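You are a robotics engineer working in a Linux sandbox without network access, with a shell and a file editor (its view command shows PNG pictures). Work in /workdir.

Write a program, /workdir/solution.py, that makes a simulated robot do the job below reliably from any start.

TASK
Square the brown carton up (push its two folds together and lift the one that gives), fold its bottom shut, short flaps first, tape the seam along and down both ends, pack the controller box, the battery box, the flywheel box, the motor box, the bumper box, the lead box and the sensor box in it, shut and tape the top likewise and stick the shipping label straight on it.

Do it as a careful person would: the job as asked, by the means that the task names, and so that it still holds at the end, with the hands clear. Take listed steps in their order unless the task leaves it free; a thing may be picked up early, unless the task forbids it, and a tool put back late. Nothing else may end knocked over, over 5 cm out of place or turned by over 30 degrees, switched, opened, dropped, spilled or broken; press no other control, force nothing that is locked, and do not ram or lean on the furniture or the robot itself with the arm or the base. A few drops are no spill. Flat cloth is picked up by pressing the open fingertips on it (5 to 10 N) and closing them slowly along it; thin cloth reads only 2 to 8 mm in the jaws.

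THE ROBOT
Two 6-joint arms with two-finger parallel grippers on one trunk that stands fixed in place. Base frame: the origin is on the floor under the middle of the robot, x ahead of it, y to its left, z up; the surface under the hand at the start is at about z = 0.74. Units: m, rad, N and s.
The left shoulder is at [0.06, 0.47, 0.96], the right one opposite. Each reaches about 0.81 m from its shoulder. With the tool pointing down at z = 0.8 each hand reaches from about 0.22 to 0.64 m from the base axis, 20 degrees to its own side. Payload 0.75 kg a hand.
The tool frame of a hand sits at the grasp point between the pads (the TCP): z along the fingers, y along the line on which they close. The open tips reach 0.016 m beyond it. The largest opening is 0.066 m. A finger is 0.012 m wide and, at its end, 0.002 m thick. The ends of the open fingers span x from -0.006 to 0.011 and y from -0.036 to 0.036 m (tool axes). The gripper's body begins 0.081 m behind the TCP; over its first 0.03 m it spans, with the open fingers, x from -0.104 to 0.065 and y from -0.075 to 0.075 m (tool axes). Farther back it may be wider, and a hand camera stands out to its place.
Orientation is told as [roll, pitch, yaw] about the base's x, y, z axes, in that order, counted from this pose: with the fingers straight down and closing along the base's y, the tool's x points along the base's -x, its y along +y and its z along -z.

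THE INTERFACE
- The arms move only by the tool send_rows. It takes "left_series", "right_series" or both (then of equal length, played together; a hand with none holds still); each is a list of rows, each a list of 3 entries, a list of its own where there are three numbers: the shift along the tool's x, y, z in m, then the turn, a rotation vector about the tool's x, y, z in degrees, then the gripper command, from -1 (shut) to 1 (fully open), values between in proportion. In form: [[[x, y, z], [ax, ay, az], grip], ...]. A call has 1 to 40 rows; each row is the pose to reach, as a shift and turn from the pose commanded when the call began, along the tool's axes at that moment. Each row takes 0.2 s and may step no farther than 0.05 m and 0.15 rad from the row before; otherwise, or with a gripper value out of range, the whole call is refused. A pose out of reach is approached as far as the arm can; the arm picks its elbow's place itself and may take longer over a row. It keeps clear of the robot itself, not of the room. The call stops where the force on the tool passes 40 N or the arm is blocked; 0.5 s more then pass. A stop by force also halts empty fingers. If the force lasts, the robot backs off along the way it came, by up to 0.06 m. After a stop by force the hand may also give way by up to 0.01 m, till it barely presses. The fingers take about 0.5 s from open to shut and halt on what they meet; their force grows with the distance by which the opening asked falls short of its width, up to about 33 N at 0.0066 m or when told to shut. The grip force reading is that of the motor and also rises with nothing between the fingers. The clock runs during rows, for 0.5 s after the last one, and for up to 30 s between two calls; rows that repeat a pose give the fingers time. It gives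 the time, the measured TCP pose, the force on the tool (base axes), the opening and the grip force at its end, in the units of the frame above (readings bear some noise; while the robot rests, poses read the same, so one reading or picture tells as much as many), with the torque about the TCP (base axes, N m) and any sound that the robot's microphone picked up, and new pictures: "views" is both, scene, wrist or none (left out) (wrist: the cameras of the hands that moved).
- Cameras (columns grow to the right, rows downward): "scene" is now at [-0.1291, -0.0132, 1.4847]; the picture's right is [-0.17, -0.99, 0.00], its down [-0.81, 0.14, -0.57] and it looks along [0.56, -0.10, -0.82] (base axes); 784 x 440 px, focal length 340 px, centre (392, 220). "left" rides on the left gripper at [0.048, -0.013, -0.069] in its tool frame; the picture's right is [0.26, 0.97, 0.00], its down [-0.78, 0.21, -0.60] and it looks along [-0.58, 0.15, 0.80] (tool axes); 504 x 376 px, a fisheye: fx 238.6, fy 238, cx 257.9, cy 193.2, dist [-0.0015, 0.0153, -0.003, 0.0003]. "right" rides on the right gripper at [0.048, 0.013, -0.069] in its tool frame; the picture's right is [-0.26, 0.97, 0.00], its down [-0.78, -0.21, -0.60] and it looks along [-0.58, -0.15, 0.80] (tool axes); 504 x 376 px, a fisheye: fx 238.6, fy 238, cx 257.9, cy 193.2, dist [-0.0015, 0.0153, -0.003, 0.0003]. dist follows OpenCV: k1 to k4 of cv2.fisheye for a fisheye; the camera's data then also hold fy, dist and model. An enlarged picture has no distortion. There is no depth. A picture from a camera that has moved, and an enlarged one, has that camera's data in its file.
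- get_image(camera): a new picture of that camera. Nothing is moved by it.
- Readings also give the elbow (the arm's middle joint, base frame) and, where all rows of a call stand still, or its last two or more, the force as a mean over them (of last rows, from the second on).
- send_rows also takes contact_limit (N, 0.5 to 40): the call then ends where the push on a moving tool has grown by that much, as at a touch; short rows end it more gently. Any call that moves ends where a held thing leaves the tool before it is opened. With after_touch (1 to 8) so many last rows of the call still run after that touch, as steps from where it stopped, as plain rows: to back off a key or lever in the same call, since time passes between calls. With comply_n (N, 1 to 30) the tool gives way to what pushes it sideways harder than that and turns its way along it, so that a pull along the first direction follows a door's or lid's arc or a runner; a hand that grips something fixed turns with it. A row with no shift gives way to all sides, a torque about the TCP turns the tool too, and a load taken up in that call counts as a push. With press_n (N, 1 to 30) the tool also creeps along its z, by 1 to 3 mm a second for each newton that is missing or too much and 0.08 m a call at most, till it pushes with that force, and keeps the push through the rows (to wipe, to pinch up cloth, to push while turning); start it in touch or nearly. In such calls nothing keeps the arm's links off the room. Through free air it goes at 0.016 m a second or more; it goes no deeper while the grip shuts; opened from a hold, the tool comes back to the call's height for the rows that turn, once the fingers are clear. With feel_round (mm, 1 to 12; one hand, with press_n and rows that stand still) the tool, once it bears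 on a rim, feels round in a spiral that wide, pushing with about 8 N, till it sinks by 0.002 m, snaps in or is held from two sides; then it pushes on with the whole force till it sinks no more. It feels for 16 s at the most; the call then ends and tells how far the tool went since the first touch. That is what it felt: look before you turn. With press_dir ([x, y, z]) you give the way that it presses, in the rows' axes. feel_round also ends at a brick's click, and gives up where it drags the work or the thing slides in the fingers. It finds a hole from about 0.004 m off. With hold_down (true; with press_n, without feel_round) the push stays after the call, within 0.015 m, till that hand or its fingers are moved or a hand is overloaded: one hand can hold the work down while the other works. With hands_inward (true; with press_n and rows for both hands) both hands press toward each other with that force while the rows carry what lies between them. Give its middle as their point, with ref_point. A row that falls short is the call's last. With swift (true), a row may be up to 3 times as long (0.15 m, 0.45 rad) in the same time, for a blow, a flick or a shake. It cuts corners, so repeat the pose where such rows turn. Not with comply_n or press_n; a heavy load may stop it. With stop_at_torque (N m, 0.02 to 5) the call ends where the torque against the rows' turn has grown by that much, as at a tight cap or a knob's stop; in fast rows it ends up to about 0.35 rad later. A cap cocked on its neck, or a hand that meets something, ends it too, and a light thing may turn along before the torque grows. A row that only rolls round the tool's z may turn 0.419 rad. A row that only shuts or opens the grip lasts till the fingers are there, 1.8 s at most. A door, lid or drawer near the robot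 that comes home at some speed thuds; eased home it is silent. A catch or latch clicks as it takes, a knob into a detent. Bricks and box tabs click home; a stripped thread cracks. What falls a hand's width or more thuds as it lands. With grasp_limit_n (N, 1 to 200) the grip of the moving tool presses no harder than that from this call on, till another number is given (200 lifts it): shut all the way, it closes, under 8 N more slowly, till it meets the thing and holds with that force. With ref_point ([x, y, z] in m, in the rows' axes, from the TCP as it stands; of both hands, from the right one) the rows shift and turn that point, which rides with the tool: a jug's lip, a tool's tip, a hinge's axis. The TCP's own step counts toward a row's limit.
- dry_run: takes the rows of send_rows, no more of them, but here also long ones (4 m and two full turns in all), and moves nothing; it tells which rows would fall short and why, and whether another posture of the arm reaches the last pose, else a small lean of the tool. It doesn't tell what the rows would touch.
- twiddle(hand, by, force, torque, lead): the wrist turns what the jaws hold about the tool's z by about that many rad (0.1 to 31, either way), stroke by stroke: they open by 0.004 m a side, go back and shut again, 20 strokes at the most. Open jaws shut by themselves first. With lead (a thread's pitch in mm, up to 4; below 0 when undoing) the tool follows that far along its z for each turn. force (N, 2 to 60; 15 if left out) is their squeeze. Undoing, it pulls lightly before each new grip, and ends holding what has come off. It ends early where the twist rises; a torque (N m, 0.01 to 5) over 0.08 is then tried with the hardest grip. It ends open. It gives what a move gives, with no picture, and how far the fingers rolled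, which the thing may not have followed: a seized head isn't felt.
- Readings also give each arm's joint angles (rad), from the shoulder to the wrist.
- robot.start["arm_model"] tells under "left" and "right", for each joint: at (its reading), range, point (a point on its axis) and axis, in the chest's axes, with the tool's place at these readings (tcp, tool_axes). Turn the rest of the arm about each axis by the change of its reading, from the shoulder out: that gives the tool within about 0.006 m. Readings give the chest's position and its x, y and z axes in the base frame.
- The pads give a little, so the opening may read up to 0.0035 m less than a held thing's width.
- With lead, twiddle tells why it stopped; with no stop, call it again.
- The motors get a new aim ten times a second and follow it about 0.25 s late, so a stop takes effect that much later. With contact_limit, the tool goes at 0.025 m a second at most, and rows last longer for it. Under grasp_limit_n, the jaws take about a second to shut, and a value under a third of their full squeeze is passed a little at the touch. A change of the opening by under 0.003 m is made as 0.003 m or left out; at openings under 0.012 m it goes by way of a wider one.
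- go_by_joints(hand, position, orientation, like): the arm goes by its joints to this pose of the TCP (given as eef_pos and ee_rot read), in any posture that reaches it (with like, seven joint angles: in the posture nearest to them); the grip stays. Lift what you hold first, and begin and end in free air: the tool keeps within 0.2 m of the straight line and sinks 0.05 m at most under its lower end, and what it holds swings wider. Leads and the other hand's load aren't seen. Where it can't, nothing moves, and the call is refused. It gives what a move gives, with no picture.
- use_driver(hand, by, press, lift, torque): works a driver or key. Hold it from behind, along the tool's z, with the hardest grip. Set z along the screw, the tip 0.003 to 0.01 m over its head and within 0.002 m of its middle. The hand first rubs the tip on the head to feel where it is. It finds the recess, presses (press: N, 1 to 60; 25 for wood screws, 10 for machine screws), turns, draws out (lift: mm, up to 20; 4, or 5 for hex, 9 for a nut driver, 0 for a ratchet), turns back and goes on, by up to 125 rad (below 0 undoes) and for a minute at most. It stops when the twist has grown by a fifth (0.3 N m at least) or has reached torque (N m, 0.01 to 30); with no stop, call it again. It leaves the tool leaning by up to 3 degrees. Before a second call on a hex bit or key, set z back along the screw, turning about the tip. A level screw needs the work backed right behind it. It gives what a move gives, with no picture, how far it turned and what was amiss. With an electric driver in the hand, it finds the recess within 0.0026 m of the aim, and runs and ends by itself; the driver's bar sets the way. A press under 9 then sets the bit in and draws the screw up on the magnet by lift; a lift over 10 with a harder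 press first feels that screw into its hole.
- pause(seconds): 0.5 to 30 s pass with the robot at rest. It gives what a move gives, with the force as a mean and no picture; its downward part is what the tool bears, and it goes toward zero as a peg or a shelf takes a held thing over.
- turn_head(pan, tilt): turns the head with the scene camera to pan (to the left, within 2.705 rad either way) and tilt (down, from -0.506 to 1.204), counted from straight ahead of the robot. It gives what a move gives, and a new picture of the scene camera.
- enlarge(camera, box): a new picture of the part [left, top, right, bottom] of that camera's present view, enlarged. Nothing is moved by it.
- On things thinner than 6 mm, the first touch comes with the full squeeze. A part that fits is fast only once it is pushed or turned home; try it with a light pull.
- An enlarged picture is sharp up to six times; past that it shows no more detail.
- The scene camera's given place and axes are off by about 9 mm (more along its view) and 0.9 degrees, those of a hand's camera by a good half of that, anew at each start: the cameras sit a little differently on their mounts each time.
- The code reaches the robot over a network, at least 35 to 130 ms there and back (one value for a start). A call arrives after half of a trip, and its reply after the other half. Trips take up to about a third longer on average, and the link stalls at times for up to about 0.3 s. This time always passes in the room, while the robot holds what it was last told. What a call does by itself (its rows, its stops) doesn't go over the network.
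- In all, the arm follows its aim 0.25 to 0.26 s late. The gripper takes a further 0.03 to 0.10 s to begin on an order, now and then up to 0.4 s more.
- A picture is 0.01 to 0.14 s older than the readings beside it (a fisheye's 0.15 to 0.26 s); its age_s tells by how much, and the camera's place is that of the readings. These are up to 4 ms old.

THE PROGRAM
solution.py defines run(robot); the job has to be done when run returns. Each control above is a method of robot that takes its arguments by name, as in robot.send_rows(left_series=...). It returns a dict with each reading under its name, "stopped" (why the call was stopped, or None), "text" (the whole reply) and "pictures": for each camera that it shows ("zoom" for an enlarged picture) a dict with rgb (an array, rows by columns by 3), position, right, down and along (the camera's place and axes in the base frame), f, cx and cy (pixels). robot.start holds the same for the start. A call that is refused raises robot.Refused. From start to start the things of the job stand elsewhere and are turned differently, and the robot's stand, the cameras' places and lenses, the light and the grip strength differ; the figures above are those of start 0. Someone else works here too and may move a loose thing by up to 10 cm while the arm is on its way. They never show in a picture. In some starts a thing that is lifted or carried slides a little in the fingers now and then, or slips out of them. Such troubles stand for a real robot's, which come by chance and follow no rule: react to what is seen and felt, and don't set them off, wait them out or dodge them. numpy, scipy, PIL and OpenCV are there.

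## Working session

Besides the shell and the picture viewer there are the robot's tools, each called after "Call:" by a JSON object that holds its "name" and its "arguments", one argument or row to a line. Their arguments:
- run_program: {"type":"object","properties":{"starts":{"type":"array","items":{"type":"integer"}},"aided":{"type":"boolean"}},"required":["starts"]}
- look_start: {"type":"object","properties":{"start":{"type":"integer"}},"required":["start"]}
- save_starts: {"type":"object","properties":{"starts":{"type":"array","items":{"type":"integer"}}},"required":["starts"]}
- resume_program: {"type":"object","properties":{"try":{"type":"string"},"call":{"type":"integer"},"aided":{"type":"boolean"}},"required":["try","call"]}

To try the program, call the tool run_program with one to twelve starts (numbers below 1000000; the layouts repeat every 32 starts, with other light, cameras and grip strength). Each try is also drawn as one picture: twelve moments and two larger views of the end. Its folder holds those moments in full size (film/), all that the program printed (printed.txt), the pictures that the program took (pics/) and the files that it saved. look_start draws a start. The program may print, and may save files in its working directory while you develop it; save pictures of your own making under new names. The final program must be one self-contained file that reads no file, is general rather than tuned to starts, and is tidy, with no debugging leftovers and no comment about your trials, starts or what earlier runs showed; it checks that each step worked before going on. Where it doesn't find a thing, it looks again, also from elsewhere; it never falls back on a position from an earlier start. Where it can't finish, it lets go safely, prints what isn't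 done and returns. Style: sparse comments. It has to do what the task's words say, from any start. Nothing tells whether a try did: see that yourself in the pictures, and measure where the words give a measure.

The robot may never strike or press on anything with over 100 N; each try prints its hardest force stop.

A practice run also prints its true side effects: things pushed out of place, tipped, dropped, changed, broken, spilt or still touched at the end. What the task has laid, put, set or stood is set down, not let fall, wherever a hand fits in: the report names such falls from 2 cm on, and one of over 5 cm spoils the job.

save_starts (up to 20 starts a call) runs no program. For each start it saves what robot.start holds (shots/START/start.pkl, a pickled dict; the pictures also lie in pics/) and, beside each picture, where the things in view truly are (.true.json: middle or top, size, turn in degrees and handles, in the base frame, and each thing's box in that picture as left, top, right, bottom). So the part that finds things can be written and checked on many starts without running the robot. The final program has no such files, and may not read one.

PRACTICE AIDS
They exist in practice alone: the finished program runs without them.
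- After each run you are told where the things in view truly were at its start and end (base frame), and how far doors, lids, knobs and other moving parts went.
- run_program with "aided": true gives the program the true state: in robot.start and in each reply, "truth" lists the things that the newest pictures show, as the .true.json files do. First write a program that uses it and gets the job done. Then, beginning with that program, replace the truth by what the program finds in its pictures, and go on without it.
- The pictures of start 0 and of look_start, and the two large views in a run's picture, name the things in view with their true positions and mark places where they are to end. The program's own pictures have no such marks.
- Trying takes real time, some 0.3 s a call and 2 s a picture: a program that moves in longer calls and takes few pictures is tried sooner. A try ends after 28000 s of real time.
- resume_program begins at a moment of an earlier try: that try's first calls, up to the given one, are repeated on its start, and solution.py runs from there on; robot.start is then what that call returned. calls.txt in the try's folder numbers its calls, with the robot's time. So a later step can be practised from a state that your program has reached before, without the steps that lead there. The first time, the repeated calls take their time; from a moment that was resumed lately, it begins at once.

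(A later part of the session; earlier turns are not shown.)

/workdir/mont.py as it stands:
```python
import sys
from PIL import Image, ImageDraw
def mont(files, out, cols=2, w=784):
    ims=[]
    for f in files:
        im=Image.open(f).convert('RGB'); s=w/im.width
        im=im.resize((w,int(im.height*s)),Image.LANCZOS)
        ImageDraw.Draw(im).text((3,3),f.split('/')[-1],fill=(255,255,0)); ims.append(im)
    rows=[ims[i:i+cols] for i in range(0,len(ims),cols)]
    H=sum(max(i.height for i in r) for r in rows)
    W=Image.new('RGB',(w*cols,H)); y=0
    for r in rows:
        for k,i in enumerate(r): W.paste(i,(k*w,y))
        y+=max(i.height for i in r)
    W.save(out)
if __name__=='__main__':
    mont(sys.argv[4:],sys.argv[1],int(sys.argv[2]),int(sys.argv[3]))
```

Call:
{"name": "run_program", "arguments": {
  "starts": [170,171,172,173,174,175,176,177,178,179,180,181]
}}

```text
start 170: the program ran to its end; ended at 2512 s after 1295 calls; force stops 1, the hardest at 44 N; side effects: none; picture: runs/160_start170/film.png
truly, at the start (base frame, m): brown carton middle [0.348, -0.097, 0.742], turned -88.0 degrees; controller box middle [0.331, 0.225, 0.752], turned 4.0 degrees; brown carton inside top [0.303, -0.098, 0.828], turned -88.0 degrees; battery box middle [0.578, 0.265, 0.756], turned -28.0 degrees; flywheel box middle [0.529, 0.17, 0.75], turned 3.0 degrees; motor box middle [0.449, 0.078, 0.759], turned 107.0 degrees; bumper box middle [0.642, 0.117, 0.754], turned -50.0 degrees; lead box middle [0.639, -0.069, 0.753], turned 34.0 degrees; sensor box middle [0.345, 0.116, 0.751], turned 118.0 degrees; shipping label middle [0.708, -0.419, 0.815], turned -99.0 degrees; brown carton back top flap middle [0.446, -0.264, 0.752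], turned to 0.0 degrees (shut 90.0, open 0.0); brown carton back wall middle [0.353, -0.267, 0.752], turned to 178.0 degrees (shut 90.0, open 0.0); brown carton back bottom flap middle [0.259, -0.269, 0.752], turned to 0.0 degrees (shut 90.0, open 0.0); brown carton front top flap middle [0.441, -0.094, 0.742], turned to 0.0 degrees (shut 90.0, open 0.0); red tape gun middle [0.459, -0.517, 0.769], turned -9.0 degrees; brown carton left top flap middle [0.436, -0.059, 0.749], turned to 0.0 degrees (shut 90.0, open 0.0)
truly, at the end (base frame, m): brown carton middle [0.453, 0.006, 0.792], turned -63.0 degrees; controller box middle [0.338, 0.041, 0.759], turned -62.0 degrees; brown carton inside top [0.375, -0.033, 0.748], turned -63.0 degrees; battery box middle [0.34, 0.033, 0.787], turned 116.0 degrees; motor box middle [0.374, -0.033, 0.782], turned 118.0 degrees; bumper box middle [0.406, -0.1, 0.761], turned 116.0 degrees; lead box middle [0.405, -0.099, 0.788], turned -65.0 degrees; sensor box middle [0.372, -0.031, 0.812], turned -151.0 degrees; shipping label middle [0.407, -0.01, 0.845], turned 27.0 degrees; red tape gun middle [0.463, -0.509, 0.769], turned -8.0 degrees
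truly, parts that move: brown carton back top flap turns from 90 (shut) to 0 (open) degrees: 0 at the start, -0.4 to 90.3 on the way, 90 at the end; brown carton back wall turns from 90 (shut) to 0 (open) degrees: 178 at the start, 45 to 178 on the way, 88.2 at the end; brown carton back bottom flap turns from 90 (shut) to 0 (open) degrees: 0 at the start, -0.1 to 90.4 on the way, 90 at the end; brown carton front top flap turns from 90 (shut) to 0 (open) degrees: 0 at the start, -1.1 to 90.3 on the way, 90.2 at the end; brown carton left top flap turns from 90 (shut) to 0 (open) degrees: 0 at the start, -0.7 to 108 on the way, 89.9 at the end; brown carton left bottom flap turns from 90 (shut) to 0 (open) degrees: 0 at the start, 0 to 154.4 on the way, 89.7 at the end; brown carton left wall turns from 90 (shut) to 0 (open) degrees: 2 at the start, 2 to 96.4 on the way, 91.8 at the end; brown carton front bottom flap turns from 90 (shut) to 0 (open) degrees: 0 at the start, 0 to 90.4 on the way, 90 at the end
The carton is packed, taped and labelled.

start 171: the program ran to its end; ended at 2108 s after 1042 calls; force stops 0; side effects: none; picture: runs/160_start171/film.png
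truly, at the start (base frame, m): brown carton middle [0.417, -0.005, 0.742], turned -90.0 degrees; controller box middle [0.618, 0.136, 0.752], turned -88.0 degrees; brown carton inside top [0.372, -0.005, 0.828], turned -90.0 degrees; battery box middle [0.414, 0.182, 0.756], turned -91.0 degrees; flywheel box middle [0.65, 0.247, 0.75], turned -83.0 degrees; motor box middle [0.296, 0.331, 0.759], turned 24.0 degrees; bumper box middle [0.417, 0.359, 0.754], turned -29.0 degrees; lead box middle [0.632, -0.101, 0.753], turned 69.0 degrees; sensor box middle [0.54, 0.175, 0.751], turned -18.0 degrees; shipping label middle [0.667, -0.29, 0.815], turned -90.0 degrees; brown carton front bottom flap middle [0.323, -0.005, 0.742], turned to 0.0 degrees (shut 90.0, open 0.0); brown carton left bottom flap middle [0.327, 0.03, 0.749], turned to 0.0 degrees (shut 90.0, open 0.0); brown carton back bottom flap middle [0.323, -0.175, 0.752], turned to 0.0 degrees (shut 90.0, open 0.0); brown carton left wall middle [0.417, 0.03, 0.749], turned to 2.0 degrees (shut 90.0, open 0.0); brown carton back wall middle [0.417, -0.175, 0.752], turned to 178.0 degrees (shut 90.0, open 0.0); brown carton front top flap middle [0.511, -0.005, 0.742], turned to 0.0 degrees (shut 90.0, open 0.0)
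truly, at the end (base frame, m): brown carton middle [0.447, 0.0, 0.792], turned -64.0 degrees; controller box middle [0.336, 0.031, 0.759], turned 115.0 degrees; brown carton inside top [0.368, -0.037, 0.748], turned -64.0 degrees; battery box middle [0.334, 0.032, 0.787], turned 115.0 degrees; flywheel box middle [0.368, -0.039, 0.753], turned -64.0 degrees; motor box middle [0.369, -0.038, 0.782], turned 116.0 degrees; bumper box middle [0.401, -0.107, 0.761], turned 115.0 degrees; lead box middle [0.398, -0.106, 0.788], turned -65.0 degrees; sensor box middle [0.368, -0.037, 0.812], turned -154.0 degrees; shipping label middle [0.406, -0.017, 0.845], turned 25.0 degrees; red tape gun middle [0.434, -0.403, 0.769], turned 5.0 degrees
truly, parts that move: brown carton front bottom flap turns from 90 (shut) to 0 (open) degrees: 0 at the start, 0 to 90.4 on the way, 90 at the end; brown carton left bottom flap turns from 90 (shut) to 0 (open) degrees: 0 at the start, 0 to 152.2 on the way, 89.7 at the end; brown carton back bottom flap turns from 90 (shut) to 0 (open) degrees: 0 at the start, 0 to 90.3 on the way, 90 at the end; brown carton left wall turns from 90 (shut) to 0 (open) degrees: 2 at the start, 2 to 94.6 on the way, 91.9 at the end; brown carton back wall turns from 90 (shut) to 0 (open) degrees: 178 at the start, 45 to 178 on the way, 88.1 at the end; brown carton front top flap turns from 90 (shut) to 0 (open) degrees: 0 at the start, -1.1 to 90.3 on the way, 90.2 at the end; brown carton left top flap turns from 90 (shut) to 0 (open) degrees: 0 at the start, -0.2 to 107 on the way, 89.9 at the end; brown carton right bottom flap turns from 90 (shut) to 0 (open) degrees: -0 at the start, -2.2 to 154.4 on the way, 89.7 at the end
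The carton is packed, taped and labelled.

start 172: the program ran to its end; ended at 2057 s after 1074 calls; force stops 0; side effects: none; picture: runs/160_start172/film.png
truly, at the start (base frame, m): brown carton middle [0.347, -0.011, 0.742], turned -89.0 degrees; controller box middle [0.389, 0.16, 0.752], turned 178.0 degrees; brown carton inside top [0.303, -0.012, 0.828], turned -89.0 degrees; battery box middle [0.449, 0.338, 0.756], turned 148.0 degrees; flywheel box middle [0.52, 0.179, 0.75], turned -84.0 degrees; motor box middle [0.343, 0.261, 0.759], turned 109.0 degrees; bumper box middle [0.431, 0.246, 0.754], turned -18.0 degrees; lead box middle [0.551, -0.069, 0.753], turned 31.0 degrees; sensor box middle [0.627, 0.172, 0.751], turned -112.0 degrees; shipping label middle [0.668, -0.261, 0.815], turned -90.0 degrees; brown carton back wall middle [0.35, -0.181, 0.752], turned to 178.0 degrees (shut 90.0, open 0.0); brown carton back bottom flap middle [0.256, -0.182, 0.752], turned to 0.0 degrees (shut 90.0, open 0.0); brown carton back top flap middle [0.444, -0.18, 0.752], turned to 0.0 degrees (shut 90.0, open 0.0); brown carton left wall middle [0.347, 0.024, 0.749], turned to 2.0 degrees (shut 90.0, open 0.0); brown carton front bottom flap middle [0.254, -0.013, 0.742], turned to 0.0 degrees (shut 90.0, open 0.0); brown carton left bottom flap middle [0.257, 0.023, 0.749], turned to 0.0 degrees (shut 90.0, open 0.0)
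truly, at the end (base frame, m): brown carton middle [0.449, 0.005, 0.792], turned -64.0 degrees; controller box middle [0.336, 0.035, 0.759], turned 117.0 degrees; brown carton inside top [0.371, -0.033, 0.748], turned -64.0 degrees; battery box middle [0.337, 0.034, 0.787], turned -64.0 degrees; flywheel box middle [0.371, -0.037, 0.753], turned 26.0 degrees; motor box middle [0.369, -0.034, 0.782], turned -153.0 degrees; bumper box middle [0.402, -0.099, 0.761], turned 116.0 degrees; lead box middle [0.401, -0.103, 0.788], turned -66.0 degrees; sensor box middle [0.368, -0.033, 0.812], turned 26.0 degrees; shipping label middle [0.4, -0.013, 0.845], turned 26.0 degrees; red tape gun middle [0.434, -0.392, 0.769], turned 20.0 degrees
truly, parts that move: brown carton back wall turns from 90 (shut) to 0 (open) degrees: 178 at the start, 45 to 178 on the way, 88.1 at the end; brown carton back bottom flap turns from 90 (shut) to 0 (open) degrees: 0 at the start, 0 to 90.4 on the way, 90 at the end; brown carton back top flap turns from 90 (shut) to 0 (open) degrees: 0 at the start, 0 to 90.3 on the way, 90 at the end; brown carton left wall turns from 90 (shut) to 0 (open) degrees: 2 at the start, 2 to 95.3 on the way, 91.9 at the end; brown carton front bottom flap turns from 90 (shut) to 0 (open) degrees: 0 at the start, 0 to 90.4 on the way, 90 at the end; brown carton left bottom flap turns from 90 (shut) to 0 (open) degrees: 0 at the start, -0.9 to 154.1 on the way, 89.7 at the end; brown carton left top flap turns from 90 (shut) to 0 (open) degrees: 0 at the start, -0.1 to 108.7 on the way, 89.9 at the end; brown carton front top flap turns from 90 (shut) to 0 (open) degrees: 0 at the start, 0 to 90.3 on the way, 90.2 at the end
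The carton is packed, taped and labelled.

start 173: the program ran to its end; ended at 1953 s after 974 calls; force stops 0; side effects: none; picture: runs/160_start173/film.png
truly, at the start (base frame, m): brown carton middle [0.412, -0.016, 0.742], turned -92.0 degrees; controller box middle [0.492, 0.285, 0.752], turned -52.0 degrees; brown carton inside top [0.367, -0.015, 0.828], turned -92.0 degrees; battery box middle [0.52, 0.401, 0.756], turned 84.0 degrees; flywheel box middle [0.668, 0.292, 0.75], turned -14.0 degrees; motor box middle [0.326, 0.254, 0.759], turned 17.0 degrees; bumper box middle [0.553, 0.158, 0.754], turned 18.0 degrees; lead box middle [0.659, 0.194, 0.753], turned 79.0 degrees; sensor box middle [0.359, 0.386, 0.751], turned 63.0 degrees; shipping label middle [0.741, -0.263, 0.815], turned -118.0 degrees; brown carton front bottom flap middle [0.318, -0.013, 0.742], turned to 0.0 degrees (shut 90.0, open 0.0); brown carton left bottom flap middle [0.323, 0.022, 0.749], turned to 0.0 degrees (shut 90.0, open 0.0); brown carton left wall middle [0.413, 0.019, 0.749], turned to 2.0 degrees (shut 90.0, open 0.0); brown carton back bottom flap middle [0.312, -0.183, 0.752], turned to 0.0 degrees (shut 90.0, open 0.0); brown carton back wall middle [0.406, -0.186, 0.752], turned to 178.0 degrees (shut 90.0, open 0.0); brown carton left top flap middle [0.503, 0.015, 0.749], turned to 0.0 degrees (shut 90.0, open 0.0)
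truly, at the end (base frame, m): brown carton middle [0.486, 0.008, 0.792], turned -63.0 degrees; controller box middle [0.371, 0.034, 0.759], turned 118.0 degrees; brown carton inside top [0.409, -0.032, 0.748], turned -63.0 degrees; battery box middle [0.373, 0.031, 0.787], turned 118.0 degrees; flywheel box middle [0.405, -0.035, 0.753], turned 118.0 degrees; motor box middle [0.405, -0.032, 0.782], turned -154.0 degrees; bumper box middle [0.44, -0.096, 0.761], turned 117.0 degrees; lead box middle [0.443, -0.099, 0.788], turned -62.0 degrees; sensor box middle [0.408, -0.034, 0.812], turned -154.0 degrees; shipping label middle [0.444, -0.01, 0.845], turned 26.0 degrees; red tape gun middle [0.491, -0.44, 0.769], turned -9.0 degrees
truly, parts that move: brown carton front bottom flap turns from 90 (shut) to 0 (open) degrees: 0 at the start, -0.7 to 90.4 on the way, 90 at the end; brown carton left bottom flap turns from 90 (shut) to 0 (open) degrees: 0 at the start, -0.7 to 148.9 on the way, 89.7 at the end; brown carton left wall turns from 90 (shut) to 0 (open) degrees: 2 at the start, 2 to 95.9 on the way, 91.9 at the end; brown carton back bottom flap turns from 90 (shut) to 0 (open) degrees: 0 at the start, -1.5 to 90.3 on the way, 90.1 at the end; brown carton back wall turns from 90 (shut) to 0 (open) degrees: 178 at the start, 45 to 178 on the way, 88.1 at the end; brown carton left top flap turns from 90 (shut) to 0 (open) degrees: 0 at the start, -0.3 to 108.2 on the way, 89.9 at the end; brown carton front top flap turns from 90 (shut) to 0 (open) degrees: 0 at the start, -0.1 to 90.3 on the way, 90.2 at the end; brown carton right bottom flap turns from 90 (shut) to 0 (open) degrees: -0 at the start, -0.1 to 153.7 on the way, 89.7 at the end
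The carton is packed, taped and labelled.

start 174: the program ran to its end; ended at 2424 s after 1212 calls; force stops 0; side effects: none; picture: runs/160_start174/film.png
truly, at the start (base frame, m): brown carton middle [0.344, -0.066, 0.742], turned -82.0 degrees; controller box middle [0.47, 0.224, 0.752], turned 98.0 degrees; brown carton inside top [0.3, -0.072, 0.828], turned -82.0 degrees; battery box middle [0.416, 0.322, 0.756], turned -162.0 degrees; flywheel box middle [0.523, 0.024, 0.75], turned 83.0 degrees; motor box middle [0.339, 0.158, 0.759], turned 9.0 degrees; bumper box middle [0.587, 0.307, 0.754], turned -113.0 degrees; lead box middle [0.552, 0.134, 0.753], turned -170.0 degrees; sensor box middle [0.289, 0.304, 0.751], turned -79.0 degrees; shipping label middle [0.734, -0.302, 0.815], turned -80.0 degrees; brown carton left wall middle [0.339, -0.031, 0.749], turned to 2.0 degrees (shut 90.0, open 0.0); brown carton front bottom flap middle [0.251, -0.078, 0.742], turned to 0.0 degrees (shut 90.0, open 0.0); brown carton left bottom flap middle [0.25, -0.043, 0.749], turned to 0.0 degrees (shut 90.0, open 0.0); brown carton back wall middle [0.367, -0.234, 0.752], turned to 178.0 degrees (shut 90.0, open 0.0); brown carton front top flap middle [0.437, -0.053, 0.742], turned to 0.0 degrees (shut 90.0, open 0.0); brown carton left top flap middle [0.428, -0.019, 0.749], turned to 0.0 degrees (shut 90.0, open 0.0)
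truly, at the end (base frame, m): brown carton middle [0.453, 0.002, 0.792], turned -64.0 degrees; controller box middle [0.342, 0.034, 0.759], turned 116.0 degrees; brown carton inside top [0.375, -0.035, 0.748], turned -64.0 degrees; battery box middle [0.341, 0.033, 0.787], turned -66.0 degrees; flywheel box middle [0.376, -0.035, 0.753], turned 115.0 degrees; motor box middle [0.374, -0.035, 0.782], turned 115.0 degrees; bumper box middle [0.406, -0.1, 0.761], turned 115.0 degrees; lead box middle [0.409, -0.102, 0.788], turned -64.0 degrees; sensor box middle [0.374, -0.036, 0.812], turned -154.0 degrees; shipping label middle [0.413, -0.015, 0.845], turned 25.0 degrees; red tape gun middle [0.441, -0.503, 0.769], turned 24.0 degrees
truly, parts that move: brown carton left wall turns from 90 (shut) to 0 (open) degrees: 2 at the start, 2 to 135 on the way, 91.9 at the end; brown carton front bottom flap turns from 90 (shut) to 0 (open) degrees: 0 at the start, 0 to 90.4 on the way, 90 at the end; brown carton left bottom flap turns from 90 (shut) to 0 (open) degrees: 0 at the start, -0.9 to 154.8 on the way, 89.7 at the end; brown carton back wall turns from 90 (shut) to 0 (open) degrees: 178 at the start, 45 to 178 on the way, 88.1 at the end; brown carton front top flap turns from 90 (shut) to 0 (open) degrees: 0 at the start, -0.3 to 90.3 on the way, 90.2 at the end; brown carton left top flap turns from 90 (shut) to 0 (open) degrees: 0 at the start, -1.3 to 106.9 on the way, 89.9 at the end; brown carton back bottom flap turns from 90 (shut) to 0 (open) degrees: 0 at the start, -0.5 to 90.4 on the way, 90 at the end; brown carton back top flap turns from 90 (shut) to 0 (open) degrees: 0 at the start, 0 to 90.3 on the way, 90 at the end
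The carton is packed, taped and labelled.

start 175: the program ran to its end; ended at 2118 s after 1048 calls; force stops 0; side effects: none; picture: runs/160_start175/film.png
truly, at the start (base frame, m): brown carton middle [0.417, -0.005, 0.742], turned -90.0 degrees; controller box middle [0.618, 0.073, 0.752], turned 86.0 degrees; brown carton inside top [0.372, -0.005, 0.828], turned -90.0 degrees; battery box middle [0.416, 0.372, 0.756], turned -53.0 degrees; flywheel box middle [0.635, 0.187, 0.75], turned 124.0 degrees; motor box middle [0.302, 0.339, 0.759], turned 85.0 degrees; bumper box middle [0.543, 0.321, 0.754], turned 68.0 degrees; lead box middle [0.624, -0.093, 0.753], turned 159.0 degrees; sensor box middle [0.314, 0.257, 0.751], turned 73.0 degrees; shipping label middle [0.667, -0.29, 0.815], turned -90.0 degrees; brown carton front bottom flap middle [0.323, -0.005, 0.742], turned to 0.0 degrees (shut 90.0, open 0.0); brown carton left bottom flap middle [0.327, 0.03, 0.749], turned to 0.0 degrees (shut 90.0, open 0.0); brown carton back bottom flap middle [0.323, -0.175, 0.752], turned to 0.0 degrees (shut 90.0, open 0.0); brown carton left wall middle [0.417, 0.03, 0.749], turned to 2.0 degrees (shut 90.0, open 0.0); brown carton back wall middle [0.417, -0.175, 0.752], turned to 178.0 degrees (shut 90.0, open 0.0); brown carton left top flap middle [0.507, 0.03, 0.749], turned to 0.0 degrees (shut 90.0, open 0.0)
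truly, at the end (base frame, m): brown carton middle [0.46, 0.008, 0.792], turned -64.0 degrees; controller box middle [0.344, 0.037, 0.759], turned -65.0 degrees; brown carton inside top [0.382, -0.03, 0.748], turned -64.0 degrees; battery box middle [0.339, 0.033, 0.787], turned 117.0 degrees; flywheel box middle [0.382, -0.034, 0.753], turned 26.0 degrees; motor box middle [0.381, -0.033, 0.782], turned 116.0 degrees; bumper box middle [0.413, -0.096, 0.761], turned -64.0 degrees; lead box middle [0.415, -0.096, 0.788], turned -64.0 degrees; sensor box middle [0.381, -0.029, 0.812], turned 25.0 degrees; shipping label middle [0.417, -0.011, 0.845], turned 26.0 degrees; red tape gun middle [0.438, -0.406, 0.769], turned 6.0 degrees
truly, parts that move: brown carton front bottom flap turns from 90 (shut) to 0 (open) degrees: 0 at the start, -0.1 to 90.4 on the way, 90 at the end; brown carton left bottom flap turns from 90 (shut) to 0 (open) degrees: 0 at the start, -0.7 to 152.9 on the way, 89.7 at the end; brown carton back bottom flap turns from 90 (shut) to 0 (open) degrees: 0 at the start, -0.4 to 90.4 on the way, 90 at the end; brown carton left wall turns from 90 (shut) to 0 (open) degrees: 2 at the start, 2 to 96.1 on the way, 91.7 at the end; brown carton back wall turns from 90 (shut) to 0 (open) degrees: 178 at the start, 45 to 178 on the way, 88.4 at the end; brown carton left top flap turns from 90 (shut) to 0 (open) degrees: 0 at the start, -0.7 to 104 on the way, 89.9 at the end; brown carton right bottom flap turns from 90 (shut) to 0 (open) degrees: -0 at the start, -0.1 to 154.7 on the way, 89.7 at the end; brown carton front top flap turns from 90 (shut) to 0 (open) degrees: 0 at the start, -0.6 to 90.3 on the way, 90.2 at the end
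The carton is packed, taped and labelled.

start 176: the program ran to its end; ended at 1968 s after 972 calls; force stops 0; side effects: none; picture: runs/160_start176/film.png
truly, at the start (base frame, m): brown carton middle [0.43, 0.028, 0.742], turned -87.0 degrees; controller box middle [0.382, 0.239, 0.752], turned 6.0 degrees; brown carton inside top [0.386, 0.025, 0.828], turned -87.0 degrees; battery box middle [0.265, 0.237, 0.756], turned 140.0 degrees; flywheel box middle [0.482, 0.297, 0.75], turned -176.0 degrees; motor box middle [0.438, 0.459, 0.759], turned 129.0 degrees; bumper box middle [0.573, 0.382, 0.754], turned 130.0 degrees; lead box middle [0.569, 0.287, 0.753], turned -131.0 degrees; sensor box middle [0.308, 0.329, 0.751], turned 23.0 degrees; shipping label middle [0.667, -0.217, 0.815], turned -88.0 degrees; brown carton front bottom flap middle [0.336, 0.022, 0.742], turned to 0.0 degrees (shut 90.0, open 0.0); brown carton left bottom flap middle [0.338, 0.058, 0.749], turned to 0.0 degrees (shut 90.0, open 0.0); brown carton back bottom flap middle [0.347, -0.147, 0.752], turned to 0.0 degrees (shut 90.0, open 0.0); brown carton left wall middle [0.428, 0.063, 0.749], turned to 2.0 degrees (shut 90.0, open 0.0); brown carton back wall middle [0.44, -0.142, 0.752], turned to 178.0 degrees (shut 90.0, open 0.0); brown carton left top flap middle [0.518, 0.068, 0.749], turned to 0.0 degrees (shut 90.0, open 0.0)
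truly, at the end (base frame, m): brown carton middle [0.443, 0.009, 0.792], turned -63.0 degrees; controller box middle [0.33, 0.033, 0.759], turned 117.0 degrees; brown carton inside top [0.365, -0.031, 0.748], turned -63.0 degrees; battery box middle [0.332, 0.031, 0.787], turned -62.0 degrees; flywheel box middle [0.366, -0.034, 0.753], turned -62.0 degrees; motor box middle [0.368, -0.032, 0.782], turned -151.0 degrees; lead box middle [0.4, -0.097, 0.788], turned -63.0 degrees; sensor box middle [0.368, -0.033, 0.812], turned -152.0 degrees; shipping label middle [0.396, -0.009, 0.845], turned 28.0 degrees; red tape gun middle [0.41, -0.356, 0.769], turned -1.0 degrees
truly, parts that move: brown carton front bottom flap turns from 90 (shut) to 0 (open) degrees: 0 at the start, 0 to 90.4 on the way, 90 at the end; brown carton left bottom flap turns from 90 (shut) to 0 (open) degrees: 0 at the start, -0.8 to 152.4 on the way, 89.7 at the end; brown carton back bottom flap turns from 90 (shut) to 0 (open) degrees: 0 at the start, -0.5 to 90.4 on the way, 90 at the end; brown carton left wall turns from 90 (shut) to 0 (open) degrees: 2 at the start, 2 to 135 on the way, 91.6 at the end; brown carton back wall turns from 90 (shut) to 0 (open) degrees: 178 at the start, 45 to 178 on the way, 88.4 at the end; brown carton left top flap turns from 90 (shut) to 0 (open) degrees: 0 at the start, -0.8 to 105.8 on the way, 89.9 at the end; brown carton front top flap turns from 90 (shut) to 0 (open) degrees: 0 at the start, -1 to 90.3 on the way, 90.1 at the end; brown carton right bottom flap turns from 90 (shut) to 0 (open) degrees: -0 at the start, -2.8 to 154.6 on the way, 89.7 at the end
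The carton is packed, taped and labelled.

start 177: the program ran to its end; ended at 2055 s after 1047 calls; force stops 0; side effects: none; picture: runs/160_start177/film.png
truly, at the start (base frame, m): brown carton middle [0.417, -0.055, 0.742], turned -90.0 degrees; controller box middle [0.416, 0.117, 0.752], turned -9.0 degrees; brown carton inside top [0.372, -0.055, 0.828], turned -90.0 degrees; battery box middle [0.423, 0.321, 0.756], turned -61.0 degrees; flywheel box middle [0.373, 0.203, 0.75], turned 140.0 degrees; motor box middle [0.284, 0.179, 0.759], turned 173.0 degrees; bumper box middle [0.58, 0.295, 0.754], turned 54.0 degrees; lead box middle [0.572, 0.169, 0.753], turned 13.0 degrees; sensor box middle [0.631, 0.06, 0.751], turned -124.0 degrees; shipping label middle [0.667, -0.34, 0.815], turned -90.0 degrees; brown carton front bottom flap middle [0.323, -0.055, 0.742], turned to 0.0 degrees (shut 90.0, open 0.0); brown carton left bottom flap middle [0.327, -0.02, 0.749], turned to 0.0 degrees (shut 90.0, open 0.0); brown carton back bottom flap middle [0.323, -0.225, 0.752], turned to 0.0 degrees (shut 90.0, open 0.0); brown carton left wall middle [0.417, -0.02, 0.749], turned to 2.0 degrees (shut 90.0, open 0.0); brown carton back wall middle [0.417, -0.225, 0.752], turned to 178.0 degrees (shut 90.0, open 0.0); brown carton front top flap middle [0.511, -0.055, 0.742], turned to 0.0 degrees (shut 90.0, open 0.0)
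truly, at the end (base frame, m): brown carton middle [0.452, 0.0, 0.792], turned -64.0 degrees; controller box middle [0.339, 0.03, 0.759], turned 116.0 degrees; brown carton inside top [0.374, -0.038, 0.748], turned -64.0 degrees; battery box middle [0.34, 0.028, 0.787], turned 115.0 degrees; flywheel box middle [0.373, -0.039, 0.753], turned -64.0 degrees; motor box middle [0.372, -0.038, 0.782], turned -156.0 degrees; bumper box middle [0.405, -0.104, 0.761], turned -64.0 degrees; lead box middle [0.404, -0.103, 0.788], turned -65.0 degrees; sensor box middle [0.374, -0.041, 0.812], turned 27.0 degrees; shipping label middle [0.41, -0.02, 0.845], turned 25.0 degrees; red tape gun middle [0.432, -0.453, 0.769], turned 8.0 degrees
truly, parts that move: brown carton front bottom flap turns from 90 (shut) to 0 (open) degrees: 0 at the start, 0 to 90.4 on the way, 90 at the end; brown carton left bottom flap turns from 90 (shut) to 0 (open) degrees: 0 at the start, -0.2 to 153.8 on the way, 89.7 at the end; brown carton back bottom flap turns from 90 (shut) to 0 (open) degrees: 0 at the start, -0.2 to 90.4 on the way, 90 at the end; brown carton left wall turns from 90 (shut) to 0 (open) degrees: 2 at the start, 2 to 94.1 on the way, 92.1 at the end; brown carton back wall turns from 90 (shut) to 0 (open) degrees: 178 at the start, 45 to 178 on the way, 87.9 at the end; brown carton front top flap turns from 90 (shut) to 0 (open) degrees: 0 at the start, -1 to 90.3 on the way, 90.2 at the end; brown carton right bottom flap turns from 90 (shut) to 0 (open) degrees: -0 at the start, -1.7 to 154.2 on the way, 89.7 at the end; brown carton left top flap turns from 90 (shut) to 0 (open) degrees: 0 at the start, -0.7 to 104.7 on the way, 89.9 at the end
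The carton is packed, taped and labelled.

start 178: the program ran to its end; ended at 2153 s after 1056 calls; force stops 0; side effects: none; picture: runs/160_start178/film.png
truly, at the start (base frame, m): brown carton middle [0.43, 0.044, 0.742], turned -94.0 degrees; controller box middle [0.581, 0.421, 0.752], turned -50.0 degrees; brown carton inside top [0.385, 0.047, 0.828], turned -94.0 degrees; battery box middle [0.39, 0.246, 0.756], turned 25.0 degrees; flywheel box middle [0.384, 0.362, 0.75], turned -84.0 degrees; motor box middle [0.303, 0.332, 0.759], turned -162.0 degrees; bumper box middle [0.474, 0.473, 0.754], turned -105.0 degrees; lead box middle [0.644, 0.131, 0.753], turned -128.0 degrees; sensor box middle [0.52, 0.328, 0.751], turned -20.0 degrees; shipping label middle [0.708, -0.206, 0.815], turned -105.0 degrees; brown carton front bottom flap middle [0.336, 0.05, 0.742], turned to 0.0 degrees (shut 90.0, open 0.0); brown carton left bottom flap middle [0.342, 0.085, 0.749], turned to 0.0 degrees (shut 90.0, open 0.0); brown carton back bottom flap middle [0.326, -0.12, 0.752], turned to 0.0 degrees (shut 90.0, open 0.0); brown carton left wall middle [0.432, 0.079, 0.749], turned to 2.0 degrees (shut 90.0, open 0.0); brown carton back wall middle [0.419, -0.125, 0.752], turned to 178.0 degrees (shut 90.0, open 0.0); brown carton front top flap middle [0.524, 0.038, 0.742], turned to 0.0 degrees (shut 90.0, open 0.0)
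truly, at the end (base frame, m): brown carton middle [0.444, 0.011, 0.792], turned -61.0 degrees; controller box middle [0.329, 0.034, 0.759], turned 121.0 degrees; brown carton inside top [0.368, -0.03, 0.748], turned -61.0 degrees; battery box middle [0.33, 0.031, 0.787], turned -60.0 degrees; flywheel box middle [0.365, -0.031, 0.753], turned 30.0 degrees; motor box middle [0.368, -0.033, 0.782], turned 120.0 degrees; bumper box middle [0.404, -0.096, 0.761], turned -62.0 degrees; lead box middle [0.404, -0.097, 0.788], turned -60.0 degrees; sensor box middle [0.37, -0.033, 0.812], turned 30.0 degrees; shipping label middle [0.399, -0.005, 0.845], turned 29.0 degrees; red tape gun middle [0.451, -0.321, 0.769], turned -7.0 degrees
truly, parts that move: brown carton front bottom flap turns from 90 (shut) to 0 (open) degrees: 0 at the start, 0 to 90.4 on the way, 90 at the end; brown carton left bottom flap turns from 90 (shut) to 0 (open) degrees: 0 at the start, 0 to 152.2 on the way, 89.7 at the end; brown carton back bottom flap turns from 90 (shut) to 0 (open) degrees: 0 at the start, 0 to 90.3 on the way, 89.9 at the end; brown carton left wall turns from 90 (shut) to 0 (open) degrees: 2 at the start, 2 to 95.2 on the way, 91.9 at the end; brown carton back wall turns from 90 (shut) to 0 (open) degrees: 178 at the start, 45 to 178 on the way, 88.1 at the end; brown carton front top flap turns from 90 (shut) to 0 (open) degrees: 0 at the start, -0.9 to 90.3 on the way, 90 at the end; brown carton left top flap turns from 90 (shut) to 0 (open) degrees: 0 at the start, -0.5 to 106.9 on the way, 89.8 at the end; brown carton right bottom flap turns from 90 (shut) to 0 (open) degrees: -0 at the start, -1 to 154.8 on the way, 89.7 at the end
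The carton is packed, taped and labelled.

start 179: the program ran to its end; ended at 2280 s after 1197 calls; force stops 0; side effects: none; picture: runs/160_start179/film.png
truly, at the start (base frame, m): brown carton middle [0.387, -0.07, 0.742], turned -86.0 degrees; controller box middle [0.351, 0.132, 0.752], turned 172.0 degrees; brown carton inside top [0.342, -0.073, 0.828], turned -86.0 degrees; battery box middle [0.527, 0.158, 0.756], turned 140.0 degrees; flywheel box middle [0.608, -0.109, 0.75], turned -21.0 degrees; motor box middle [0.377, 0.212, 0.759], turned 175.0 degrees; bumper box middle [0.551, 0.299, 0.754], turned -69.0 degrees; lead box middle [0.633, 0.152, 0.753], turned -56.0 degrees; sensor box middle [0.468, 0.353, 0.751], turned 34.0 degrees; shipping label middle [0.738, -0.342, 0.815], turned -100.0 degrees; brown carton left bottom flap middle [0.295, -0.041, 0.749], turned to 0.0 degrees (shut 90.0, open 0.0); brown carton front bottom flap middle [0.293, -0.076, 0.742], turned to 0.0 degrees (shut 90.0, open 0.0); brown carton left wall middle [0.385, -0.035, 0.749], turned to 2.0 degrees (shut 90.0, open 0.0); brown carton back bottom flap middle [0.304, -0.246, 0.752], turned to 0.0 degrees (shut 90.0, open 0.0); brown carton back wall middle [0.398, -0.24, 0.752], turned to 178.0 degrees (shut 90.0, open 0.0); brown carton left top flap middle [0.474, -0.029, 0.749], turned to 0.0 degrees (shut 90.0, open 0.0)
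truly, at the end (base frame, m): brown carton middle [0.451, 0.012, 0.792], turned -64.0 degrees; controller box middle [0.343, 0.034, 0.759], turned 116.0 degrees; brown carton inside top [0.373, -0.026, 0.748], turned -64.0 degrees; battery box middle [0.338, 0.043, 0.787], turned 116.0 degrees; flywheel box middle [0.373, -0.026, 0.753], turned 26.0 degrees; motor box middle [0.373, -0.028, 0.782], turned -65.0 degrees; bumper box middle [0.404, -0.086, 0.761], turned -63.0 degrees; lead box middle [0.406, -0.091, 0.788], turned 116.0 degrees; sensor box middle [0.372, -0.024, 0.812], turned -154.0 degrees; shipping label middle [0.41, -0.006, 0.845], turned 25.0 degrees; red tape gun middle [0.493, -0.473, 0.769], turned 29.0 degrees
truly, parts that move: brown carton left bottom flap turns from 90 (shut) to 0 (open) degrees: 0 at the start, 0 to 152.7 on the way, 89.7 at the end; brown carton front bottom flap turns from 90 (shut) to 0 (open) degrees: 0 at the start, -0.3 to 90.4 on the way, 90 at the end; brown carton left wall turns from 90 (shut) to 0 (open) degrees: 2 at the start, 2 to 95.3 on the way, 91.6 at the end; brown carton back bottom flap turns from 90 (shut) to 0 (open) degrees: 0 at the start, -0.1 to 90.4 on the way, 90 at the end; brown carton back wall turns from 90 (shut) to 0 (open) degrees: 178 at the start, 45 to 178 on the way, 88.4 at the end; brown carton left top flap turns from 90 (shut) to 0 (open) degrees: 0 at the start, -0.9 to 105.4 on the way, 89.9 at the end; brown carton right bottom flap turns from 90 (shut) to 0 (open) degrees: -0 at the start, -0.3 to 154.9 on the way, 89.7 at the end; brown carton front top flap turns from 90 (shut) to 0 (open) degrees: 0 at the start, -1.3 to 90.3 on the way, 90.2 at the end
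The carton is packed, taped and labelled.

start 180: the program ran to its end; ended at 2270 s after 1118 calls; force stops 0; side effects: none; picture: runs/160_start180/film.png
truly, at the start (base frame, m): brown carton middle [0.496, -0.028, 0.742], turned -92.0 degrees; controller box middle [0.562, 0.157, 0.752], turned -98.0 degrees; brown carton inside top [0.452, -0.027, 0.828], turned -92.0 degrees; battery box middle [0.473, 0.286, 0.756], turned -98.0 degrees; flywheel box middle [0.591, 0.299, 0.75], turned -29.0 degrees; motor box middle [0.306, 0.152, 0.759], turned -30.0 degrees; bumper box middle [0.448, 0.177, 0.754], turned -45.0 degrees; lead box middle [0.647, 0.18, 0.753], turned 112.0 degrees; sensor box middle [0.319, 0.242, 0.751], turned -82.0 degrees; shipping label middle [0.741, -0.242, 0.815], turned -88.0 degrees; brown carton back bottom flap middle [0.398, -0.195, 0.752], turned to 0.0 degrees (shut 90.0, open 0.0); brown carton left bottom flap middle [0.407, 0.01, 0.749], turned to 0.0 degrees (shut 90.0, open 0.0); brown carton front bottom flap middle [0.402, -0.025, 0.742], turned to 0.0 degrees (shut 90.0, open 0.0); brown carton left wall middle [0.497, 0.007, 0.749], turned to 2.0 degrees (shut 90.0, open 0.0); brown carton back wall middle [0.492, -0.198, 0.752], turned to 178.0 degrees (shut 90.0, open 0.0); brown carton left top flap middle [0.587, 0.005, 0.749], turned to 0.0 degrees (shut 90.0, open 0.0)
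truly, at the end (base frame, m): brown carton middle [0.442, 0.006, 0.792], turned -64.0 degrees; controller box middle [0.328, 0.033, 0.759], turned 117.0 degrees; brown carton inside top [0.365, -0.033, 0.748], turned -64.0 degrees; battery box middle [0.329, 0.033, 0.787], turned -64.0 degrees; flywheel box middle [0.363, -0.033, 0.753], turned 116.0 degrees; motor box middle [0.362, -0.033, 0.782], turned 26.0 degrees; bumper box middle [0.394, -0.097, 0.761], turned 117.0 degrees; lead box middle [0.394, -0.098, 0.788], turned -64.0 degrees; sensor box middle [0.363, -0.034, 0.812], turned 26.0 degrees; shipping label middle [0.397, -0.012, 0.845], turned 26.0 degrees; red tape gun middle [0.437, -0.432, 0.769], turned -4.0 degrees
truly, parts that move: brown carton back bottom flap turns from 90 (shut) to 0 (open) degrees: 0 at the start, -0.1 to 90.3 on the way, 90 at the end; brown carton left bottom flap turns from 90 (shut) to 0 (open) degrees: 0 at the start, -1.6 to 152.3 on the way, 89.7 at the end; brown carton front bottom flap turns from 90 (shut) to 0 (open) degrees: 0 at the start, -0.2 to 90.4 on the way, 90 at the end; brown carton left wall turns from 90 (shut) to 0 (open) degrees: 2 at the start, 2 to 93.5 on the way, 92.1 at the end; brown carton back wall turns from 90 (shut) to 0 (open) degrees: 178 at the start, 45 to 178 on the way, 88 at the end; brown carton left top flap turns from 90 (shut) to 0 (open) degrees: 0 at the start, -0.9 to 101.3 on the way, 90 at the end; brown carton front top flap turns from 90 (shut) to 0 (open) degrees: 0 at the start, -0.7 to 90.3 on the way, 90.2 at the end; brown carton right bottom flap turns from 90 (shut) to 0 (open) degrees: -0 at the start, -2.2 to 154.1 on the way, 89.7 at the end
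The carton is packed, taped and labelled.

start 181: the program ran to its end; ended at 2181 s after 1089 calls; force stops 0; side effects: none; picture: runs/160_start181/film.png
truly, at the start (base frame, m): controller box middle [0.665, 0.241, 0.752], turned 156.0 degrees; brown carton inside top [0.35, -0.138, 0.828], turned -84.0 degrees; battery box middle [0.361, 0.234, 0.756], turned -113.0 degrees; flywheel box middle [0.604, -0.122, 0.75], turned -20.0 degrees; motor box middle [0.286, 0.108, 0.759], turned 107.0 degrees; bumper box middle [0.399, 0.078, 0.754], turned 85.0 degrees; lead box middle [0.592, 0.141, 0.753], turned -17.0 degrees; sensor box middle [0.595, -0.032, 0.751], turned 137.0 degrees; shipping label middle [0.712, -0.375, 0.815], turned -118.0 degrees; brown carton back wall middle [0.413, -0.303, 0.752], turned to 178.0 degrees (shut 90.0, open 0.0); brown carton back bottom flap middle [0.319, -0.312, 0.752], turned to 0.0 degrees (shut 90.0, open 0.0); brown carton front bottom flap middle [0.302, -0.143, 0.742], turned to 0.0 degrees (shut 90.0, open 0.0); brown carton left bottom flap middle [0.302, -0.108, 0.749], turned to 0.0 degrees (shut 90.0, open 0.0); brown carton left wall middle [0.391, -0.099, 0.749], turned to 2.0 degrees (shut 90.0, open 0.0); brown carton back top flap middle [0.506, -0.293, 0.752], turned to 0.0 degrees (shut 90.0, open 0.0); brown carton front top flap middle [0.488, -0.124, 0.742], turned to 0.0 degrees (shut 90.0, open 0.0)
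truly, at the end (base frame, m): brown carton middle [0.452, 0.006, 0.792], turned -65.0 degrees; controller box middle [0.339, 0.037, 0.759], turned -65.0 degrees; brown carton inside top [0.374, -0.03, 0.748], turned -65.0 degrees; battery box middle [0.341, 0.039, 0.787], turned -65.0 degrees; flywheel box middle [0.374, -0.033, 0.753], turned -66.0 degrees; motor box middle [0.373, -0.031, 0.782], turned 114.0 degrees; bumper box middle [0.404, -0.095, 0.761], turned 115.0 degrees; lead box middle [0.412, -0.101, 0.788], turned -62.0 degrees; sensor box middle [0.373, -0.03, 0.812], turned 25.0 degrees; shipping label middle [0.41, -0.01, 0.845], turned 25.0 degrees; red tape gun middle [0.48, -0.483, 0.769], turned -5.0 degrees
truly, parts that move: brown carton back wall turns from 90 (shut) to 0 (open) degrees: 178 at the start, 45 to 178 on the way, 88 at the end; brown carton back bottom flap turns from 90 (shut) to 0 (open) degrees: 0 at the start, -1.4 to 90.3 on the way, 90 at the end; brown carton front bottom flap turns from 90 (shut) to 0 (open) degrees: 0 at the start, 0 to 90.4 on the way, 90 at the end; brown carton left bottom flap turns from 90 (shut) to 0 (open) degrees: 0 at the start, -1.3 to 152.8 on the way, 89.7 at the end; brown carton left wall turns from 90 (shut) to 0 (open) degrees: 2 at the start, 2 to 94.1 on the way, 92.1 at the end; brown carton back top flap turns from 90 (shut) to 0 (open) degrees: 0 at the start, -0.6 to 90.3 on the way, 89.9 at the end; brown carton front top flap turns from 90 (shut) to 0 (open) degrees: 0 at the start, -1 to 90.3 on the way, 90.1 at the end; brown carton right bottom flap turns from 90 (shut) to 0 (open) degrees: -0 at the start, -0 to 155.3 on the way, 89.7 at the end
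The carton is packed, taped and labelled.
```

```bash
cd /workdir; cat ends.py; cat ends2.py; python3 ends.py 160; cp /tmp/m.png /tmp/m1.png; python3 ends2.py 160; cp /tmp/m.png /tmp/m2.png; cat runs/160_start*/printed.txt | sort | uniq -c
```

```text
import sys,glob,cv2,numpy as np,re
runs=sorted(glob.glob(f'/workdir/runs/{sys.argv[1]}_start*'),key=lambda r:int(r.split('start')[1])); T=[]
for r in runs:
    z=sorted(glob.glob(r+'/pics/*_zoom.png'),key=lambda f:int(f.split('/')[-1].split('_')[0]))[-1]
    im=cv2.imread(z); h,w=im.shape[:2]; im=cv2.resize(im[:, w//8:-w//8],(330,246)); cv2.putText(im,r.split('_')[-1],(3,14),0,.5,(0,255,255)); T.append(im)
while len(T)%4: T.append(T[0]*0)
cv2.imwrite('/tmp/m.png',np.vstack([np.hstack(T[i:i+4]) for i in range(0,len(T),4)]))
import sys,glob,cv2,numpy as np
runs=sorted(glob.glob(f'/workdir/runs/{sys.argv[1]}_start*'),key=lambda r:int(r.split('start')[1])); T=[]
for r in runs:
    for z in sorted(glob.glob(r+'/pics/*_right.png'),key=lambda f:int(f.split('/')[-1].split('_')[0]))[-4:]:
        im=cv2.imread(z)[30:270,130:390]; im=cv2.resize(np.clip(im*(150/np.percentile(im,85)),0,255).astype(np.uint8),(168,155),interpolation=cv2.INTER_AREA); cv2.putText(im,r.split('start')[-1],(3,14),0,.5,(0,255,255)); T.append(im)
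while len(T)%8: T.append(T[0]*0)
cv2.imwrite('/tmp/m.png',np.vstack([np.hstack(T[i:i+8]) for i in range(0,len(T),8)]))
     12 The carton is packed, taped and labelled.
```

View /tmp/m1.png

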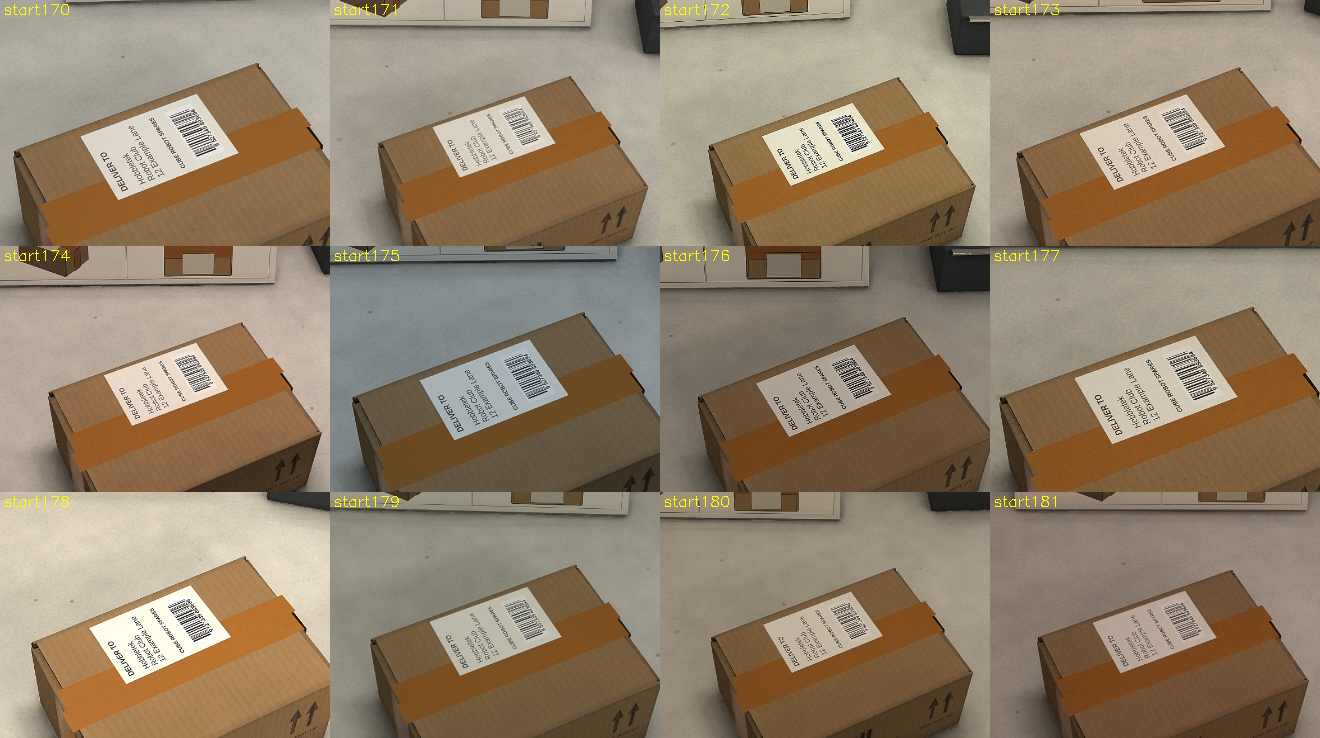

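View /tmp/m2.png

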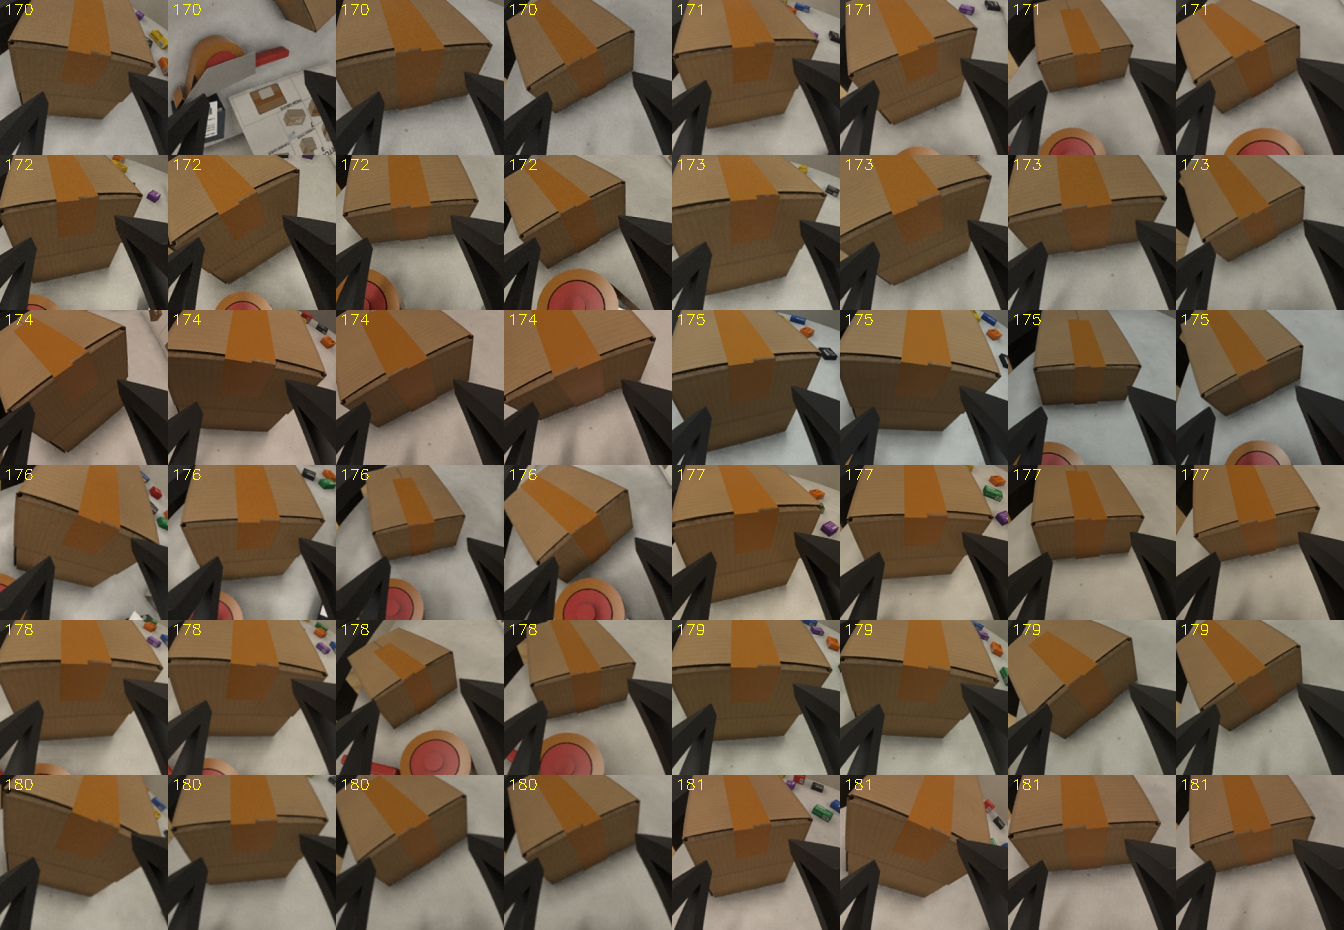

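```bash
cd /workdir && P=runs/160_start170/pics; ls $P | grep right.png | sort -n | tr '\n' ' '; echo; R=$(ls $P | grep right.png | sort -n | tail -7 | sed "s|^|$P/|"); N=$(ls $P | grep right.png | sort -n | tail -3 | head -1 | cut -d_ -f1); Z=$(ls $P | grep -E "(zoom|scene).png" | sort -n | awk -F_ -v n=$N '$1+0>n-60 && $1+0<n+70' | sed "s|^|$P/|" | head -13); python3 mont.py /tmp/m.png 5 330 $R $Z; grep -iE "stop|thud" runs/160_start170/calls.txt | head; for d in runs/160_start*; do echo -n "$d left:$(ls $d/pics | grep -c left.png) right:$(ls $d/pics | grep -c right.png); "; done
```

```text
000_right.png 048_right.png 051_right.png 055_right.png 058_right.png 064_right.png 068_right.png 071_right.png 075_right.png 167_right.png 172_right.png 430_right.png 530_right.png 1036_right.png 1188_right.png 1284_right.png 
runs/160_start170 left:42 right:16; runs/160_start171 left:42 right:15; runs/160_start172 left:44 right:15; runs/160_start173 left:38 right:13; runs/160_start174 left:71 right:13; runs/160_start175 left:39 right:15; runs/160_start176 left:37 right:13; runs/160_start177 left:36 right:13; runs/160_start178 left:36 right:13; runs/160_start179 left:40 right:16; runs/160_start180 left:40 right:13; runs/160_start181 left:41 right:18; 
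```

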